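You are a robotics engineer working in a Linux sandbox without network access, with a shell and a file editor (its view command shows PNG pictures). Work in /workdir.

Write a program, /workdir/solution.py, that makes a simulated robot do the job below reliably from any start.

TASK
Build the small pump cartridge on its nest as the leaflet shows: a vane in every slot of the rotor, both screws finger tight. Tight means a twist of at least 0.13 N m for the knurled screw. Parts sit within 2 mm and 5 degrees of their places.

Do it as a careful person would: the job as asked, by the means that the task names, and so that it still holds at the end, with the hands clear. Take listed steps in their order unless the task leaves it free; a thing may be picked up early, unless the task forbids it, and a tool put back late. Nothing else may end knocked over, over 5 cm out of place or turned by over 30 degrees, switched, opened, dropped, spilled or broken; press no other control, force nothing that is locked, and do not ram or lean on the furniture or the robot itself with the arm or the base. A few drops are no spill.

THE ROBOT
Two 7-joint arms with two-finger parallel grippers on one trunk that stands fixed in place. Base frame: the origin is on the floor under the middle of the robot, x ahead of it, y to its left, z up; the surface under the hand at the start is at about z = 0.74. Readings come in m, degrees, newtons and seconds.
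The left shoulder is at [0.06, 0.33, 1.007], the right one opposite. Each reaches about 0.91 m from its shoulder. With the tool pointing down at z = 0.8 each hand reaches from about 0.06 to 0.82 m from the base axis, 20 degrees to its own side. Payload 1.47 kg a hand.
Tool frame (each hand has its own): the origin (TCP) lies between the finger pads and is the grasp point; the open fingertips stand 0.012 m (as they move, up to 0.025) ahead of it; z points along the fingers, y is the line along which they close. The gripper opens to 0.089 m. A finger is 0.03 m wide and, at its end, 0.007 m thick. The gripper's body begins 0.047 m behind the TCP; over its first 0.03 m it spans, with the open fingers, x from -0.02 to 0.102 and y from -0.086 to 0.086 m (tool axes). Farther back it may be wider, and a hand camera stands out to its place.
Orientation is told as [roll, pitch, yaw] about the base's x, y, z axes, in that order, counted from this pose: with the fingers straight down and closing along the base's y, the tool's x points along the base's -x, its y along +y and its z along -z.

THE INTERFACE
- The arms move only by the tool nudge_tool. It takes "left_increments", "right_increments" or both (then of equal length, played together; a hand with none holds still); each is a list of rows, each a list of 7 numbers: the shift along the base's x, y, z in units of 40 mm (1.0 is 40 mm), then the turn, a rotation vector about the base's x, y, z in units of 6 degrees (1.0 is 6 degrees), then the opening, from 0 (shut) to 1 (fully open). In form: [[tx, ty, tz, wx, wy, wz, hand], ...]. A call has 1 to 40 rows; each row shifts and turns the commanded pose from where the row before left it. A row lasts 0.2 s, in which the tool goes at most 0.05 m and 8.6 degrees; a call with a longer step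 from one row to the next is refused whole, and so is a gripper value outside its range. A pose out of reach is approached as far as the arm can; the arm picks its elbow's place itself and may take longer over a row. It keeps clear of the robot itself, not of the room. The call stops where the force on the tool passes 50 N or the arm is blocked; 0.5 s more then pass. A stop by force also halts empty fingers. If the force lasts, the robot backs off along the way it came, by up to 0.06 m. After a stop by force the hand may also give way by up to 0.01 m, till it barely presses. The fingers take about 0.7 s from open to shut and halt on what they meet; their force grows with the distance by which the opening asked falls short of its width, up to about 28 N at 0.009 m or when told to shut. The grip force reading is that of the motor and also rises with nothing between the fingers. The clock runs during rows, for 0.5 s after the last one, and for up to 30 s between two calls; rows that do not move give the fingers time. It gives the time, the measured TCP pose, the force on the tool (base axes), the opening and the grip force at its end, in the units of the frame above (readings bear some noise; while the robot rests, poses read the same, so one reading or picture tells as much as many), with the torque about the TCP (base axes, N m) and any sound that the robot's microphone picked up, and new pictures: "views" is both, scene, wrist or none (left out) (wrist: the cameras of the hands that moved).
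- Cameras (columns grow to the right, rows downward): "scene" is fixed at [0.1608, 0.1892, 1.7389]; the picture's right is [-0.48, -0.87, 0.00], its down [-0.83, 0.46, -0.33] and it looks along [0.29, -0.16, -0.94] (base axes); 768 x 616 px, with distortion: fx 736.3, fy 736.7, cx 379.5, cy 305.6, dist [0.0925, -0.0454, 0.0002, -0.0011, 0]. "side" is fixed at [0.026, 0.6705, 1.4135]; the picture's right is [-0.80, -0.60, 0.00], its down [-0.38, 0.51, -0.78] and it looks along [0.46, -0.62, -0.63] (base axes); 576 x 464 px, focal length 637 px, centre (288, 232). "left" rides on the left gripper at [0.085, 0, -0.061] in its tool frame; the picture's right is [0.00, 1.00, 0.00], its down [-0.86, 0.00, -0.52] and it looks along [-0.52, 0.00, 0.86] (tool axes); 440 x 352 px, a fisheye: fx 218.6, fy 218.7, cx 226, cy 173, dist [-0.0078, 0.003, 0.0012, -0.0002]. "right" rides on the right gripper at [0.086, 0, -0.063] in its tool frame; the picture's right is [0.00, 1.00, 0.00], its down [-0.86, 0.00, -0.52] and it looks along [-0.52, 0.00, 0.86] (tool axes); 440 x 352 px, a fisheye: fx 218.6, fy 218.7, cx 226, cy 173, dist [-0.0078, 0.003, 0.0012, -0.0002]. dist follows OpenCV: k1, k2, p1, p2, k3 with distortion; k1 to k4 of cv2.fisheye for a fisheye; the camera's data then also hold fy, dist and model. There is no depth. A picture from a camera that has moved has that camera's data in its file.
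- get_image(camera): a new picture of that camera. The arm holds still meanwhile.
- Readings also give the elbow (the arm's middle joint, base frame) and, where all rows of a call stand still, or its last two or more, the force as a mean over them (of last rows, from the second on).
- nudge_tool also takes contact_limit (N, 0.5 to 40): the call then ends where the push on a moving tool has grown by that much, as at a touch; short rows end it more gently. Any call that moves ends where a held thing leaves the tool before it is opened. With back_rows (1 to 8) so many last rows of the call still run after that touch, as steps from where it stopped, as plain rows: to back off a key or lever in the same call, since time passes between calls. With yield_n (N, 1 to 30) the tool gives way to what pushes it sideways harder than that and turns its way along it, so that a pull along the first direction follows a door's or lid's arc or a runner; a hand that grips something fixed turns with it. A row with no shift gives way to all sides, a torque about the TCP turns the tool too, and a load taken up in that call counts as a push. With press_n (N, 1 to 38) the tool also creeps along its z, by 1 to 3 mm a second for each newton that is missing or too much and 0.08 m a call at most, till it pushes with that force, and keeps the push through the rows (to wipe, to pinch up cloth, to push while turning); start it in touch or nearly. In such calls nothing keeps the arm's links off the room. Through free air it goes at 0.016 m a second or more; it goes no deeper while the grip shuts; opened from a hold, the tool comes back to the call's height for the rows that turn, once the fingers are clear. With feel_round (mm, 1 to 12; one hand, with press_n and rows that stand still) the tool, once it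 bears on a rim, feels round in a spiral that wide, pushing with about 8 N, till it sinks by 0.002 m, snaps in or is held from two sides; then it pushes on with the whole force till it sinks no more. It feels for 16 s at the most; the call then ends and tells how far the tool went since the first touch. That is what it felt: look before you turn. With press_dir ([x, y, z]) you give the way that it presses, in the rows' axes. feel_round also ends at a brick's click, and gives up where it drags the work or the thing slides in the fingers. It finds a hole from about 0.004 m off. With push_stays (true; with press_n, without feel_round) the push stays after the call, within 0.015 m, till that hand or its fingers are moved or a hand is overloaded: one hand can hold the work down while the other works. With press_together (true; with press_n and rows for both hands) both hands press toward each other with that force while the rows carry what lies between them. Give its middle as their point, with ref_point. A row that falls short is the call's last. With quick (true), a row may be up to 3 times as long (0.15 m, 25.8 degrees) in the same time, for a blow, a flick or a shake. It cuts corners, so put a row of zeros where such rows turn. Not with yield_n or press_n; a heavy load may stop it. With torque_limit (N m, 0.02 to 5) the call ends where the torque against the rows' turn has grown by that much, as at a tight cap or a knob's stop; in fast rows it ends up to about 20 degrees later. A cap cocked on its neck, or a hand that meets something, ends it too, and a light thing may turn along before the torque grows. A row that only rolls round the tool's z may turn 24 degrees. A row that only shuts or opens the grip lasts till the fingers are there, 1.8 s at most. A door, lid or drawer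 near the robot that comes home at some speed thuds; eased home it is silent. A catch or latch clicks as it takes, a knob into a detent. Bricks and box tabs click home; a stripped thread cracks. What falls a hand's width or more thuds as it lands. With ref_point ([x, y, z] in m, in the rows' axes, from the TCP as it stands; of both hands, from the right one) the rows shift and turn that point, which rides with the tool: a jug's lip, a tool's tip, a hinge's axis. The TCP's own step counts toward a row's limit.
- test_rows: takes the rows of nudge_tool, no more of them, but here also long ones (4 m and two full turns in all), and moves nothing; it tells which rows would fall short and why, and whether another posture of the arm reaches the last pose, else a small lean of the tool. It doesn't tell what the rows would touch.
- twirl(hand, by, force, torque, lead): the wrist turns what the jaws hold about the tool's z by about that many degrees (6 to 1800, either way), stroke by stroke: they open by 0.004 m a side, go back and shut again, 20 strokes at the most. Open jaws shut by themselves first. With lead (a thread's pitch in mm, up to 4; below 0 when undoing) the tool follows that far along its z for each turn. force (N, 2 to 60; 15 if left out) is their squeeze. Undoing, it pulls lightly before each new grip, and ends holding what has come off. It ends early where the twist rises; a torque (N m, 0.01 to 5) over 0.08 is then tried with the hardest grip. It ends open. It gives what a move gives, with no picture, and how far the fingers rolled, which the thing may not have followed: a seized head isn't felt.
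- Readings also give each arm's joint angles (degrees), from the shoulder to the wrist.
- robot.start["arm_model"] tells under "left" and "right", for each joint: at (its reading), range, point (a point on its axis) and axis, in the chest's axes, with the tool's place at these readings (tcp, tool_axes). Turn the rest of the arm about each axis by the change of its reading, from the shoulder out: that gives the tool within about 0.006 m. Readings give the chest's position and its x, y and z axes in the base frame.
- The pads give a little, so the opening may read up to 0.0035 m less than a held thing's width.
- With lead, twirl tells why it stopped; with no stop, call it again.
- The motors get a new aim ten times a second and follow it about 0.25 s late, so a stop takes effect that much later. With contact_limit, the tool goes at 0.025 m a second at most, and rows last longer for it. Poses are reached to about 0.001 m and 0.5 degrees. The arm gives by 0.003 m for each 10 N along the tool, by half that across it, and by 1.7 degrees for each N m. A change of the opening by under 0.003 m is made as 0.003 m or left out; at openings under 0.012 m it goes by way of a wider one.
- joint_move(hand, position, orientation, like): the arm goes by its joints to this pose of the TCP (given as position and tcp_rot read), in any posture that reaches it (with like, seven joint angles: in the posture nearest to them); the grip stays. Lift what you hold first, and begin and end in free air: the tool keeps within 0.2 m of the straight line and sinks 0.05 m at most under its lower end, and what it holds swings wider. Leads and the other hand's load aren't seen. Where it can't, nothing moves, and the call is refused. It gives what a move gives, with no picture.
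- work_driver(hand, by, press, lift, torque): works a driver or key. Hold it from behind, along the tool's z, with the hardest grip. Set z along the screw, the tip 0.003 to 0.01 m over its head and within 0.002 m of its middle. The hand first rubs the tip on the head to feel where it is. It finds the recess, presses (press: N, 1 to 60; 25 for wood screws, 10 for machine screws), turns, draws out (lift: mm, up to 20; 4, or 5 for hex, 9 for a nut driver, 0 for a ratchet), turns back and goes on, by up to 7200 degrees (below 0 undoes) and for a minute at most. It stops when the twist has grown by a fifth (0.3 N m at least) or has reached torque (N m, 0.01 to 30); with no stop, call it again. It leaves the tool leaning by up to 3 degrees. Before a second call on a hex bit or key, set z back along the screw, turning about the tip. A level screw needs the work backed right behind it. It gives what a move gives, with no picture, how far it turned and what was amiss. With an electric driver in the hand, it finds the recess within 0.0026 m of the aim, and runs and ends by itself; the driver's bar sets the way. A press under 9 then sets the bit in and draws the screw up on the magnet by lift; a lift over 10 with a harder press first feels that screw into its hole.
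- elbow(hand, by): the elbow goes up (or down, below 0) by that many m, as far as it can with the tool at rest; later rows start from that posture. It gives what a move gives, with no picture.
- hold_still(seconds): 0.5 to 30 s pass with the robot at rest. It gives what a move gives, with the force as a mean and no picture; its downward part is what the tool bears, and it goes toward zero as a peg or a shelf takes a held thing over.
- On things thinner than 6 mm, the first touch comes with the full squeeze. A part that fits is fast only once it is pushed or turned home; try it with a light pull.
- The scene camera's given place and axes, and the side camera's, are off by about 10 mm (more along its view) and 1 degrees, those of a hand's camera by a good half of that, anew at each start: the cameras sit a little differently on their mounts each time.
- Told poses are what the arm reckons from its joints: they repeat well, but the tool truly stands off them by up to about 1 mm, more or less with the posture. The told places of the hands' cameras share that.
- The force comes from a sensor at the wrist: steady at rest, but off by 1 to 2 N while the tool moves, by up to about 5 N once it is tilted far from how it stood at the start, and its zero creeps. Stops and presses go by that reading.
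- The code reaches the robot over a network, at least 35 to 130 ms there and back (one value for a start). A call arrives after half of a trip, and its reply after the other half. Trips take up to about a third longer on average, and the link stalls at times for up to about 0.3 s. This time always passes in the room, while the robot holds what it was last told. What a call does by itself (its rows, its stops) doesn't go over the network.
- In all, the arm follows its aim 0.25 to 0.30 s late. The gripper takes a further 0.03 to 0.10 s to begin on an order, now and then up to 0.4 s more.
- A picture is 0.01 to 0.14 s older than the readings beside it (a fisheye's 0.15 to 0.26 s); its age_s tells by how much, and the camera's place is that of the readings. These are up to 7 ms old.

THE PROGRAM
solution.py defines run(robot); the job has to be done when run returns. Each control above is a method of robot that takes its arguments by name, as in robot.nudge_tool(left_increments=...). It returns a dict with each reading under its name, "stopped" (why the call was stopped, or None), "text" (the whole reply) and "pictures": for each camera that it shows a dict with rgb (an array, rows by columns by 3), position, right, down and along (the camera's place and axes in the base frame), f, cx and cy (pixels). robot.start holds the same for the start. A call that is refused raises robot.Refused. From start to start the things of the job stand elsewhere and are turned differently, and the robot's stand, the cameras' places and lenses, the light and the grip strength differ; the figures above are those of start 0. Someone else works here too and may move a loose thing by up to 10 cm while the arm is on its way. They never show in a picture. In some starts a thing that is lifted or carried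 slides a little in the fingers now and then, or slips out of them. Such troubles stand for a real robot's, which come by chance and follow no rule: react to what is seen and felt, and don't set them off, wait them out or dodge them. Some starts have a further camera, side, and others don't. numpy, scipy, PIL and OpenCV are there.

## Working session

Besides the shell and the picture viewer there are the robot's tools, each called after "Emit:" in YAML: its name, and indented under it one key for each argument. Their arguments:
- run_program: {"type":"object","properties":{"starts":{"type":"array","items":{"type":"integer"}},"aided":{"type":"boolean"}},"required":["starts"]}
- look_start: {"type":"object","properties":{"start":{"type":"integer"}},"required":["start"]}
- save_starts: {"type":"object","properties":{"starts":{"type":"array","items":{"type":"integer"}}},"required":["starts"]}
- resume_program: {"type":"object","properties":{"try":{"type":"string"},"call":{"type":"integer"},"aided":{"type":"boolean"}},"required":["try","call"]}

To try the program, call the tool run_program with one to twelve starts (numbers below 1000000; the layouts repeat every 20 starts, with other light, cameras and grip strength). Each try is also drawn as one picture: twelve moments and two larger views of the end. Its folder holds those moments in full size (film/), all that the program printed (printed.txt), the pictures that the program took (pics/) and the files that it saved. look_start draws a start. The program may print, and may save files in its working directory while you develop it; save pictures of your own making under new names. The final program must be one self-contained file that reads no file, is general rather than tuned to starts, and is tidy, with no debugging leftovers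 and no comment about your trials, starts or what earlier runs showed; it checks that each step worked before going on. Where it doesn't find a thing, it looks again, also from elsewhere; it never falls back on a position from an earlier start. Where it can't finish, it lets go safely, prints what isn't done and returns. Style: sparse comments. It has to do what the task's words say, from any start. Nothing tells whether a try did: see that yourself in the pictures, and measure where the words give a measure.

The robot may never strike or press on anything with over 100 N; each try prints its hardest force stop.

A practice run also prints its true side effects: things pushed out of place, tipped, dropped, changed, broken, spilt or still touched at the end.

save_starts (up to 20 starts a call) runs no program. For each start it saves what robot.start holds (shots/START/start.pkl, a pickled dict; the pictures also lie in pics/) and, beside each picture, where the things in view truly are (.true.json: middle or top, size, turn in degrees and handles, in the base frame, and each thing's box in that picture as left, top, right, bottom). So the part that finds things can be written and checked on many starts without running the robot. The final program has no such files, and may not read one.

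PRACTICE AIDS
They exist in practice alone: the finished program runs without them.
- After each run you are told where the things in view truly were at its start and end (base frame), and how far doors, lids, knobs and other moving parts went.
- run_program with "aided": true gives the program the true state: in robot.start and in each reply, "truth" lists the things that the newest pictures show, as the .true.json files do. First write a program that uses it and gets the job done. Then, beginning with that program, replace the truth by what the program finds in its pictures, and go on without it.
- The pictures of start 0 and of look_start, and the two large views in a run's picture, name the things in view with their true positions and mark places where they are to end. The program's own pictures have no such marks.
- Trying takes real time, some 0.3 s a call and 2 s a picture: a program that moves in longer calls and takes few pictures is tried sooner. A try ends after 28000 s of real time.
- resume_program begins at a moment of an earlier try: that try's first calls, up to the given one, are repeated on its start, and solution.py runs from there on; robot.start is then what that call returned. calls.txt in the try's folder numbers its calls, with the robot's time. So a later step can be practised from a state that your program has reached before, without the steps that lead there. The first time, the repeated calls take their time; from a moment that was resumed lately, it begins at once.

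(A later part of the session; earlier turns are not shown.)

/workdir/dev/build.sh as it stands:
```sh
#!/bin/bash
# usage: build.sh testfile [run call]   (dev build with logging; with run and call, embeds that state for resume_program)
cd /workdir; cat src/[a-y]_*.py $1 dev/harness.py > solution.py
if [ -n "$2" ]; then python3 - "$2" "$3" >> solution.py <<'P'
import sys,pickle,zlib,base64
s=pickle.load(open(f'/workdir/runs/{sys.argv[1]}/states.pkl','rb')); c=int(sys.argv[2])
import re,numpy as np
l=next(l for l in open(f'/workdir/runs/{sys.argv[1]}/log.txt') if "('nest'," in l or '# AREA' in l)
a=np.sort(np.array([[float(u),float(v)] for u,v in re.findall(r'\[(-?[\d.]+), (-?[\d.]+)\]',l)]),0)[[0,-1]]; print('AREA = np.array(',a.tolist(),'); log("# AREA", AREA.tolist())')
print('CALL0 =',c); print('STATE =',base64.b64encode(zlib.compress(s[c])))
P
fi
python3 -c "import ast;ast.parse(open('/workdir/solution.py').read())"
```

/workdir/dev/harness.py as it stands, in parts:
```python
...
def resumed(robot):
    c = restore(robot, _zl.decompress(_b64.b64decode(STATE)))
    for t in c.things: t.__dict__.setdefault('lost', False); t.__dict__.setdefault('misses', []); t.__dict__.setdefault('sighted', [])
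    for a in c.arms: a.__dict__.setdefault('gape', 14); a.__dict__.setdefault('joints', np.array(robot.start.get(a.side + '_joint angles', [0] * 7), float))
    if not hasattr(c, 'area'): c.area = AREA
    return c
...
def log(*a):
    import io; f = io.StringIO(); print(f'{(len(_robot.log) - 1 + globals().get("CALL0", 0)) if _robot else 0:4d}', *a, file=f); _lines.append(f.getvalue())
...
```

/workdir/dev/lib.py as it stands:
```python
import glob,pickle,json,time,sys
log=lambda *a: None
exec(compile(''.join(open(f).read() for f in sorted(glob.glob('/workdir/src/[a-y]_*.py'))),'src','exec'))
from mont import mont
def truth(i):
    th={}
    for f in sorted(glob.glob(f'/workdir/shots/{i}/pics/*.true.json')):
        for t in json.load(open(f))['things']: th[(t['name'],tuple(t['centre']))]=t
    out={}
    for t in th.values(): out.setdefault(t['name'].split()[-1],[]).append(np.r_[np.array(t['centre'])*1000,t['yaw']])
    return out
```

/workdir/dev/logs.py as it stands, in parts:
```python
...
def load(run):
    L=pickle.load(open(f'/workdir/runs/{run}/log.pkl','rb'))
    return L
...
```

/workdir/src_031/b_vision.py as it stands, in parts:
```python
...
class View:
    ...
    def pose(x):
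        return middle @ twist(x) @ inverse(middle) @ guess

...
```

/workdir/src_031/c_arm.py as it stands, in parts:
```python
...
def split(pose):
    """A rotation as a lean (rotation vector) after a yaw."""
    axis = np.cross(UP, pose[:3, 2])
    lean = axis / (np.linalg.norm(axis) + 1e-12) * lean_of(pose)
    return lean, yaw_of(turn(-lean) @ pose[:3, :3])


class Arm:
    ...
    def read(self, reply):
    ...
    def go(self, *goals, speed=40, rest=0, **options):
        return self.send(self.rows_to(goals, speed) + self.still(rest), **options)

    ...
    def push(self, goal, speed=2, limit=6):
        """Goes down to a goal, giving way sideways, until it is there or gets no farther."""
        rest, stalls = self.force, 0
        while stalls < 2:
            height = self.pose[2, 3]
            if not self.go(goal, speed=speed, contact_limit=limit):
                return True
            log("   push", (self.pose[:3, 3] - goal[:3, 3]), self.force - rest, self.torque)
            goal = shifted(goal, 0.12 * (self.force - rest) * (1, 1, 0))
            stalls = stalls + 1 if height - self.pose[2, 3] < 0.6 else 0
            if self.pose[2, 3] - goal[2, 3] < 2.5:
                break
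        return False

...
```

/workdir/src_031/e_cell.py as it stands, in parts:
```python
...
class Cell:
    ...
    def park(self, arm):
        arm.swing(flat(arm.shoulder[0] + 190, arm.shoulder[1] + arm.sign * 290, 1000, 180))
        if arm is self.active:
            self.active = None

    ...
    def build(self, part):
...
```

```bash
cd /workdir; cp dev/final_031.py solution.py; awk '$1>=205 && $1<=228' runs/032_start61/log.txt | cut -c1-260; cd dev; python3 - <<'P'
from logs import *
L=load('032_start61')
for i in range(210,222):
    n,kw,r=L[i]
    if n=='nudge_tool':
        rows=np.array(kw['right_increments']); print(i,{k:v for k,v in kw.items() if 'incr' not in k},len(rows),rows[:,:3].sum(0)*40,rows[-1,6]*88.8, r['right_position'],r['right_tcp_rot'],r['right_wrist_force'],r['right_gripper_width'],r['stopped'])
P
```

```text
 207 grip 3.5 [ 0.2 -0.3  0.1] [ 1.03 -0.36  0.68  0.    0.   -0.01]
 210 measure rotor 0.7 [-0.22 -0.3  -1.61] [ -0.31  -0.43 -73.61]
 210 measure ring 0.62 [ 0.16 -0.22  0.05] [ 0.16 -0.42 -1.74]
 213 over [ 0.34 -0.4  27.2   0.27] [ 0.  -0.2  0.1]
 215    STOP stopped in row 4 (right hand): the force on the tool passed its limit at 50 N (the readings are from after the stop); the commanded pose is now the measured one
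 215    push [-0.19  0.23 -0.69] [ 3.2  2.1 -6.9] [0.07 0.03 0.  ]
 215 down 0 [ 0.36  0.22 13.1   0.27] [ 0.5 -0.1  0.6]
 216 turned -2.20647861969735 [-0.3 -0.4  0.2]
 216 seated [ 0.02  0.22 13.1   0.76] [-0.3 -0.4  0.2]
 219 truth [('vane', [0.513, -0.018, 0.792], -55.0, 0)]
 219 # advance vane t 428.3
 219 plan vane ('right', 11.3, 'w', 4, 'lean', 0, 0, 'room', 7.3, 5.2, 'wind', 208, 125, 'rotor', [500.0, -22.0])
 221 measure vane tray 0.99 [ 0.68  0.1  -0.09] 
 221 measure vane 0.64 [-0.35 -0.38 -0.07] 
 224 grip 3.5 [-0.5 -0.9  0.5] [ 0.62 -0.39 -0.02  0.   -0.3   0.17]
 227 measure rotor 0.7 [-0.02  0.17 -0.92] [ -0.15  -0.36 -72.92]
 227 measure ring 0.68 [0.09 0.07 0.45] [ 0.25 -0.35 -1.29]
211 {'contact_limit': 4} 6 [ -0.78  -0.71 -12.08] 0.0 [0.5135, -0.0184, 0.842] [0.1, 0.2, -55.4] [-0.2, 0.0, -0.1] 0.0035 None
212 {} 2 [-0.25 -0.38  0.  ] 0.0 [0.5126, -0.0198, 0.842] [0.2, 0.2, -55.4] [0.0, -0.1, 0.0] 0.0035 None
213 {} 2 [0.39 0.61 0.4 ] 0.0 [0.5132, -0.0187, 0.8429] [0.2, 0.2, -55.4] [0.0, -0.2, 0.1] 0.0035 None
214 {'contact_limit': 9} 9 [-0.15 -0.23 -7.4 ] 0.0 [0.5136, -0.0184, 0.839] [0.1, 0.2, -55.4] [-2.7, -2.2, 7.5] 0.0035 None
215 {'contact_limit': 8} 4 [ 0.    0.   -5.21] 0.0 [0.5129, -0.0188, 0.8288] [-0.3, 0.1, -55.4] [0.5, -0.1, 0.6] 0.0035 stopped in row 4 (right hand): the force on the tool passed its limit at 50 N (the readings are from after the stop); the commanded pose is now the measured one
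216 {'contact_limit': 8} 4 [0.69 0.49 0.  ] 0.0 [0.5136, -0.0187, 0.8288] [-0.3, 0.1, -53.3] [-0.3, -0.4, 0.2] 0.0035 None
217 {} 3 [0. 0. 0.] 14.0 [0.5137, -0.0187, 0.8293] [-0.2, 0.1, -53.3] [0.3, 0.0, 1.2] 0.0141 None
218 {} 2 [0. 0. 0.] 0.0 [0.5137, -0.0187, 0.8292] [-0.2, 0.1, -53.3] [-0.1, -0.2, -0.1] 0.0 None
219 {} 8 [ 0.   0.  38.5] 14.0 [0.514, -0.0187, 0.8673] [-0.2, 0.1, -53.3] [0.2, -0.1, 0.2] 0.0141 None
220 {} 25 [ -98.31 -211.43  -48.93] 14.0 [0.4145, -0.2297, 0.8189] [-0.2, 0.2, 167.5] [0.0, 0.0, 0.1] 0.0141 None
```

```bash
cd /workdir; python3 - <<'P'
def sub(f,a,b):
    s=open(f).read(); assert s.count(a)==1,(f,a,s.count(a)); open(f,'w').write(s.replace(a,b))
sub('src/c_arm.py','''            if not self.go(goal, speed=speed, contact_limit=limit):
                return True
''','''            touched = self.go(goal, speed=speed, contact_limit=limit)
            if self.pose[2, 3] - goal[2, 3] < 2.5:
                return not touched
''')
sub('src/c_arm.py','''            stalls = stalls + 1 if height - self.pose[2, 3] < 0.6 else 0
            if self.pose[2, 3] - goal[2, 3] < 2.5:
                break
''','''            stalls = stalls + 1 if height - self.pose[2, 3] < 0.6 else 0
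''')
P
grep -n -A14 "def push" src/c_arm.py; awk '$1>=195 && $1<=207' runs/032_start61/log.txt | cut -c1-150
cd dev; python3 - <<'P'
# how often does an unstopped contact_limit descent end short, and by how much
from logs import *
import collections
rows=[]
for run in sorted(glob.glob('/workdir/runs/02[78]_start*'))[::2]+['/workdir/runs/032_start61']:
    try: L=load(run.split('/')[-1])
    except Exception: continue
    for i in range(1,len(L)):
        n,kw,r=L[i]
        if n=='nudge_tool' and 'contact_limit' in kw and not r['stopped']:
            side='left' if 'left_increments' in kw else 'right'
            j=i-1
            while side+'_position' not in L[j][2]: j-=1
            dz=np.array(kw[side+'_increments'])[:,2].sum()*40
            got=1000*(r[side+'_position'][2]-L[j][2][side+'_position'][2])
            if dz<-1: rows.append((got-dz,kw['contact_limit'],r[side+'_wrist_force'][2]-L[j][2][side+'_wrist_force'][2],run.split('/')[-1],i))
a=np.array([r[0] for r in rows]); print(len(a),np.percentile(a,[1,50,90,99]),(a>2.5).sum(),(a>2).sum())
for r in sorted(rows,key=lambda r:-r[0])[:25]: print(np.round(r[:3],1),r[3:])
P
```

```text
196:    def push(self, goal, speed=2, limit=6):
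197-        """Goes down to a goal, giving way sideways, until it is there or gets no farther."""
198-        rest, stalls = self.force, 0
199-        while stalls < 2:
200-            height = self.pose[2, 3]
201-            touched = self.go(goal, speed=speed, contact_limit=limit)
202-            if self.pose[2, 3] - goal[2, 3] < 2.5:
203-                return not touched
204-            log("   push", (self.pose[:3, 3] - goal[:3, 3]), self.force - rest, self.torque)
205-            goal = shifted(goal, 0.12 * (self.force - rest) * (1, 1, 0))
206-            stalls = stalls + 1 if height - self.pose[2, 3] < 0.6 else 0
207-        return False
208-
209-    def lower(self, height, speed=2, limit=6):
210-        return self.push(shifted(self.aim, UP * (height - self.aim[2, 3])), speed, limit)
 196 over [-0.51 -0.73 27.6  -0.03] [ 0.  -0.1 -0.1]
 198 down 0 [-0.34 -0.48 15.3  -0.03] [ 0.  -0.1 -0.3]
 199 turned -3.1178632633275782 [ 0.1  0.6 -0.2]
 199 seated [-0.18 -0.31 15.3   1.16] [ 0.1  0.6 -0.2]
 202 truth [('vane', [0.488, 0.017, 0.792], -56.0, 0)]
 202 # advance vane t 395.5
 202 plan vane ('right', 10.1, 'w', 4, 'lean', 0, 0, 'room', 7.3, 5.2, 'wind', 33, 89, 'rotor', [513.0, -17.0])
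 204 measure vane tray 1.0 [-0.65  0.03  0.04] 
 204 measure vane 0.77 [ 0.49 -0.43  0.12] 
 207 grip 3.5 [ 0.2 -0.3  0.1] [ 1.03 -0.36  0.68  0.    0.   -0.01]
579 [-1.42  0.05  0.9   3.4 ] 15 22
[4.3 9.  7.4] ('028_start12', 267)
[4.1 9.  7.3] ('028_start19', 292)
[4.  9.  7.5] ('028_start14', 308)
[3.5 9.  7.4] ('032_start61', 214)
[3.5 5.  3.3] ('028_start19', 554)
[3.4 9.  7.3] ('032_start61', 197)
[3.4 9.  5.3] ('028_start19', 331)
[3.2 9.  7.4] ('028_start12', 309)
[3.1 9.  5.2] ('032_start61', 96)
[3.1 9.  6.2] ('028_start19', 453)
[3.  9.  6.7] ('028_start14', 438)
[3.  9.  5.4] ('032_start61', 107)
[2.7 8.  3.4] ('028_start12', 77)
[2.6 5.  3.3] ('028_start4', 582)
[2.6 5.  3.3] ('028_start4', 317)
[2.3 8.  4.1] ('028_start12', 69)
[2.1 5.  2.5] ('028_start1', 316)
[2.1 5.  4.6] ('028_start1', 415)
[2.1 5.  3.3] ('028_start12', 167)
[2.1 5.  3.5] ('028_start14', 581)
[2.  5.  4.2] ('028_start4', 217)
[2.  5.  4.3] ('028_start16', 150)
[2.  5.  4.1] ('028_start12', 584)
[2.  5.  2.4] ('032_start61', 109)
[1.9 5.  4.1] ('028_start12', 481)
```

```bash
cd /workdir/dev; python3 - <<'P'
from logs import *
for run,i in [('028_start12', 267),('028_start19', 292),('028_start14', 308),('032_start61', 214),('032_start61', 197),('028_start19', 331),('028_start12', 309),('032_start61', 96),('028_start19', 453),('028_start14', 438),('032_start61', 107),('028_start12', 77)]:
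    L=load(run); 
    what=[l for l in open(f'/workdir/runs/{run}/log.txt') if '# advance' in l and int(l[:4])<=i][-1].split()[3]
    print(run,i,what)
    for k in range(i-1,i+3):
        n,kw,r=L[k]
        if n!='nudge_tool': continue
        side='left' if 'left_increments' in kw else 'right'
        print('   ',kw.get('contact_limit'),(np.array(kw[side+'_increments'])[:,:3].sum(0)*40).round(1),(1000*np.array(r[side+'_position'])).round(1),r[side+'_wrist_force'],(r['stopped'] or '')[:60])
P
```

```text
028_start12 267 vane
    4 [ -0.8   0.6 -12. ] [442.6   9.3 840.1] [0.3, 0.1, 0.2] 
    9 [ 0.  0. -7.] [443.3   9.6 837.4] [-2.1, -2.2, 7.6] 
    8 [ 0.  0. -4.] [443.    9.7 836.9] [-0.3, -0.1, -0.1] stopped in row 4 (right hand): the force on the tool changed
    8 [ 0.2  0.3 -4. ] [442.7   9.5 832.9] [0.0, 0.4, -0.2] 
028_start19 292 vane
    9 [ 0.1 -0.5 -7. ] [488.8  66.7 838.6] [-0.8, 0.0, 0.3] stopped in row 9 (left hand): the force on the tool changed 
    9 [-0.  -0.3 -4.2] [488.7  66.6 838.5] [-2.4, 3.0, 7.6] 
    8 [ 0.   0.  -4.9] [488.3  66.5 838.4] [-0.8, 0.1, 0.5] stopped in row 4 (left hand): the force on the tool changed 
    8 [ 0.2 -0.3 -4.9] [488.8  66.6 838.6] [-0.5, 0.2, 0.7] stopped in row 4 (left hand): the force on the tool changed 
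028_start14 308 ring
    None [-0.3  0.3 -0.8] [649.3 -48.6 845.3] [-0.2, 0.1, -5.1] 
    9 [ 0.1 -0.2 -7. ] [649.7 -48.5 842.3] [-0.3, 1.0, 2.4] 
    8 [  0.   0. -36.] [649.7 -48.9 839.4] [-0.2, -0.5, -1.2] stopped in row 7 (left hand): the force on the tool changed 
    8 [  0.   -0.2 -36. ] [649.4 -47.9 838.7] [-0.4, -0.1, -3.1] stopped in row 6 (left hand): the force on the tool changed 
032_start61 214 vane
    None [0.4 0.6 0.4] [513.2 -18.7 842.9] [0.0, -0.2, 0.1] 
    9 [-0.1 -0.2 -7.4] [513.6 -18.4 839. ] [-2.7, -2.2, 7.5] 
    8 [ 0.   0.  -5.2] [512.9 -18.8 828.8] [0.5, -0.1, 0.6] stopped in row 4 (right hand): the force on the tool passed 
    8 [0.7 0.5 0. ] [513.6 -18.7 828.8] [-0.3, -0.4, 0.2] 
032_start61 197 vane
    None [ 0.5 -0.6  0.4] [489.4  17.5 842.4] [0.0, -0.1, -0.1] 
    9 [-0.1  0.1 -7.8] [489.1  17.5 838. ] [-2.6, -2.1, 7.2] 
    8 [ 0.   0.  -4.3] [489.1  17.5 830.1] [0.0, -0.1, -0.3] 
    8 [-1.  -0.7  0. ] [488.5  17.  830.1] [0.1, 0.6, -0.2] 
028_start19 331 vane
    4 [ -0.3  -0.8 -12.2] [513.3  31.9 842.2] [-0.3, -0.3, 0.1] 
    9 [ 0.  0. -7.] [513.5  31.9 838.6] [-2.7, 1.5, 5.4] 
    8 [ 0.   0.  -5.3] [513.4  32.1 830.3] [-0.4, -0.2, 0.1] 
    None [0. 0. 0.] [513.3  32.1 830.2] [-0.4, -0.2, 0.3] 
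028_start12 309 vane
    None [ 0.4 -0.3 -0.8] [468.7 -25.4 841.7] [0.3, 0.2, 0.1] 
    9 [-0.3  0.1 -7. ] [468.7 -25.3 837.9] [-2.6, -1.0, 7.5] 
    8 [ 0.   0.  -4.6] [468.4 -25.7 829.4] [-0.1, 0.1, 0.0] 
    None [0. 0. 0.] [468.5 -25.6 829.6] [0.1, 0.1, 0.1] 
032_start61 96 dowel
    4 [10.6 -0.2 -3.7] [536.8   0.1 832.4] [0.0, -0.2, 0.2] 
    9 [ 0.  0. -7.] [536.7   0.1 828.5] [-2.2, -1.7, 5.4] 
    8 [ 0.  0. -1.] [536.7   0.1 828.5] [-2.9, -2.1, 7.1] 
    None [ 0.   0.  15.9] [537.3   0.2 840.1] [0.1, -0.1, -0.1] 
028_start19 453 vane
    None [-0.6  0.2  0.4] [488.5  54.2 843.2] [0.3, 0.4, 0.6] 
    9 [ 0.2 -0.2 -7.8] [488.9  54.2 838.5] [-1.7, -2.2, 6.8] 
    8 [ 0.   0.  -5.1] [488.1  53.6 829.5] [0.2, 0.2, 0.7] 
    None [0. 0. 0.] [488.1  53.5 829.5] [0.2, 0.3, 0.9] 
028_start14 438 vane
    None [0.8 0.  0.4] [651.4 -27.8 843. ] [0.3, -0.6, -0.3] 
    9 [-0.3 -0.  -7.8] [651.6 -27.6 838.2] [-2.7, -2.1, 6.4] 
    8 [ 0.   0.  -4.9] [651.3 -28.2 830.4] [-0.4, -0.7, -0.2] 
    3 [-0.1 -5.   0. ] [651.2 -30.1 830.8] [-0.2, 0.4, 0.1] stopped in row 9 (right hand): the force on the tool changed
032_start61 107 dowel
    4 [10.6 -0.3 -3.6] [536.5  -0.3 832.2] [-0.1, 0.1, 0.0] 
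    9 [-0. -0. -7.] [536.7   0.1 828.2] [-2.4, -1.7, 5.4] 
    8 [ 0.  0. -1.] [536.5   0.2 824.1] [0.3, 0.0, 0.1] 
    5 [ 0.  0. -5.] [536.4   0.1 821.1] [-0.6, -0.4, 2.5] 
028_start12 77 plate
    9 [ 0.4 -0.1 -7.4] [449.8   0.5 827. ] [-0.4, -0.1, -5.3] 
    8 [  0.   0. -37.] [450.2   1.6 792.7] [0.9, 2.7, -1.9] 
    None [0. 0. 0.] [449.8   2.1 786. ] [0.4, -0.2, -3.9] stopped in row 3 (left hand): it sank and bears again, or is
    5 [ 0.   0.  -2.2] [449.8   2.1 786. ] [0.0, 0.0, -5.0] stopped in row 3 (left hand): the force on the tool changed 
```

```bash
cd /workdir; cat > dev/r6.py <<'P'

MAXCALLS = 300
def run(robot):
    c = resumed(robot)
    for v in [v for v in c.vanes if v not in c.fitted][:3]: c.build(v)
    a = c.active
    try:
        log("zero row", a.go(a.aim, speed=1, contact_limit=9), a.reply["text"][:200])
    except robot.Refused as e:
        log("TROUBLE refused", e)
    c.park(c.active)
P
bash dev/build.sh dev/r6.py 032_start61 202
```

```text
(no output)
```

Emit:
resume_program:
  try: "032_start61"
  call: 202
  aided: true

```text
start 61: the program ran to its end; ended at 499 s after 57 calls; force stops 0; side effects: none; picture: runs/033_start61/film.png
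truly, at the start (base frame, m): outlet plate middle [0.603, -0.002, 0.75], turned 171.0 degrees; small cam ring middle [0.373, -0.066, 0.752], turned -1.0 degrees; slotted rotor middle [0.563, 0.124, 0.752], turned -102.0 degrees; small vane middle [0.391, -0.155, 0.757], turned -13.0 degrees; small vane middle [0.384, -0.188, 0.757], turned -13.0 degrees; small vane middle [0.376, -0.221, 0.757], turned -13.0 degrees; small vane middle [0.369, -0.254, 0.757], turned -13.0 degrees; small vane middle [0.361, -0.287, 0.757], turned -13.0 degrees; small vane middle [0.43, -0.163, 0.757], turned -13.0 degrees; small vane middle [0.423, -0.197, 0.757], turned -13.0 degrees; small vane middle [0.415, -0.23, 0.757], turned -13.0 degrees; small vane middle [0.408, -0.263, 0.757], turned -13.0 degrees; small vane middle [0.4, -0.296, 0.757], turned -13.0 degrees; inlet cover middle [0.458, 0.204, 0.753], turned 93.0 degrees; short dowel middle [0.601, -0.104, 0.771], turned -115.0 degrees; short dowel middle [0.584, -0.14, 0.771], turned -115.0 degrees
truly, at the end (base frame, m): outlet plate middle [0.5, 0.0, 0.77], turned -91.0 degrees; small cam ring middle [0.5, 0.0, 0.792], turned 89.0 degrees; slotted rotor middle [0.5, 0.0, 0.792], turned -91.0 degrees; small vane middle [0.391, -0.155, 0.757], turned -13.0 degrees; small vane middle [0.384, -0.188, 0.757], turned -13.0 degrees; small vane middle [0.376, -0.221, 0.757], turned -13.0 degrees; small vane middle [0.369, -0.254, 0.757], turned -13.0 degrees; small vane middle [0.361, -0.288, 0.757], turned -13.0 degrees; small vane middle [0.488, 0.017, 0.792], turned -55.0 degrees; small vane middle [0.513, -0.018, 0.792], turned -55.0 degrees; small vane middle [0.5, -0.021, 0.792], turned 89.0 degrees; small vane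 middle [0.501, 0.022, 0.792], turned 89.0 degrees; small vane middle [0.4, -0.296, 0.757], turned -13.0 degrees; inlet cover middle [0.458, 0.204, 0.753], turned 93.0 degrees; short dowel middle [0.536, -0.001, 0.797], turned 170.0 degrees; short dowel middle [0.465, 0.001, 0.797], turned -1.0 degrees
 real 101 cpu 1
```

```bash
cd /workdir; cut -c1-200 runs/033_start61/log.txt
```

```text
   0 # AREA [[373.0, -226.0], [603.0, 204.0]]
 202 # advance vane t 395.5
 202 plan vane ('right', 10.1, 'w', 4, 'lean', 0, 0, 'room', 7.3, 5.2, 'wind', 33, 89, 'rotor', [513.0, -17.0])
 204 measure vane tray 1.0 [-0.78 -0.25 -0.06] 
 204 measure vane 0.82 [ 0.45 -0.39 -0.14] 
 207 grip 3.5 [-0.1 -0.2  0.2] [ 0.7  -0.09  0.68 -0.3  -0.2   0.15]
 210 measure rotor 0.69 [-0.07 -0.12 -1.63] [ -0.09  -0.51 -73.63]
 210 measure ring 0.59 [ 0.24 -0.27 -0.13] [ 0.23 -0.48 -1.92]
 212 over [ 0.42 -0.11 26.8   0.29] [ 0.  -0.1  0. ]
 213    push [ 0.39 -0.11  4.  ] [-2.2 -1.4  5.5] [0.   0.07 0.  ]
 214    push [0.65 0.15 3.9 ] [-2.1 -1.3  5.4] [0.01 0.08 0.  ]
 216 down 0 [-0.3  -0.04 14.6   0.29] [ 0.1 -0.3  0.1]
 217 turned -1.5281776824091935 [-0.1 -0.2  0. ]
 217 seated [-0.28  0.47 14.7  -0.34] [-0.1 -0.2  0. ]
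 220 truth [('vane', [0.513, -0.018, 0.792], -57.0, 0)]
 220 # advance vane t 428.3
 220 plan vane ('right', 11.4, 'w', 4, 'lean', 0, 0, 'room', 7.3, 5.2, 'wind', 208, 125, 'rotor', [501.0, -22.0])
 222 measure vane tray 0.98 [0.76 0.46 0.  ] 
 222 measure vane 0.64 [-0.43  0.37  0.07] 
 225 grip 3.5 [-0.1  0.1  0.1] [-0.99 -0.79 -0.02  0.1   0.2   0.14]
 228 measure rotor 0.71 [-0.   -0.13 -1.11] [ -0.22  -0.55 -73.11]
 228 measure ring 0.62 [-0.1  -0.04  0.43] [ 0.13 -0.51 -1.48]
 230 over [-0.14  0.15 25.5   0.06] [ 0.2 -0.1  0.3]
 232 down 0 [ 0.56  0.26 14.7   0.06] [-0.3 -0.3 -0.1]
 232 root from 22.557587352365243 camera inside
 233 root at 20.81782995338384 0.8991085490665837
 233 seated [-0.49  0.43 14.5   0.06] [ 0.1 -0.9 -0.4]
 236 truth [('vane', [0.501, -0.021, 0.792], 90.0, 0)]
 236 # advance vane t 459.4
 236 plan vane ('right', 12.1, 'w', 4, 'lean', 0, 0, 'room', 7.3, 5.2, 'wind', 203, 130, 'rotor', [501.0, 21.0])
 238 measure vane tray 0.99 [-0.13  0.07 -0.04] 
 238 measure vane 0.77 [-0.42  0.12 -0.13] 
 241 grip 3.5 [ 0.  -0.1  0.4] [-0.87  0.11  0.08 -0.1   0.1  -0.12]
 244 measure rotor 0.77 [0.01 0.63 1.48] [  0.38  -0.38 -71.62]
 244 measure ring 0.76 [ 0.05  0.08 -0.05] [ 0.18 -0.44 -1.53]
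 249 over [ 0.08  0.03 26.5  -0.12] [ 0.1 -0.3 -0.1]
 251 down 0 [ 0.28  0.82 14.4  -0.12] [-0.1  0.1 -0.2]
 252 turned -1.7916287100272683 [-0.3 -0.1  0. ]
 252 root from 21.755486112373678 camera outside
 253 root at 20.554860373563326 0.7929521426700511
 253 seated [ 0.75  0.02 14.5   2.36] [-0.4  0.8 -0.1]
 256 truth [('vane', [0.501, 0.022, 0.792], 89.0, 0)]
 257 zero row None time: 494.4
left_position: [0.25, 0.6198, 1.0]
left_tcp_rot: [0.0, 0.1, 179.9]
left_wrist_force: [0.3, -0.2, 0.0]
left_mean force: [0.21, -0.21, 0.04]
left_wrist_torque: [0.03, 0.05, 0.0]
left_gripper
 259 swing right [-56. -25.  -1. 136.  -0.  69. -57.] 0.8
```

```bash
cd /workdir; python3 dev/final.py; cp solution.py dev/final_034.py; cp -r src src_034; grep -n -E "log\(|truth|_tb|pickle|open\(" solution.py; grep -n "#" solution.py | grep -v -- "-----"
```

```text
1817 lines
505:# A hand's frame has its origin at the TCP, z up the fingers, y along the closing line, the camera at -x.
771:# How a fallen part may lie, as (lean of its axis, spin about it): level on something, or propped against it.
869:# The part's pose, the hand's pose in that frame, the width held, the opening on the way, and a cost.
```

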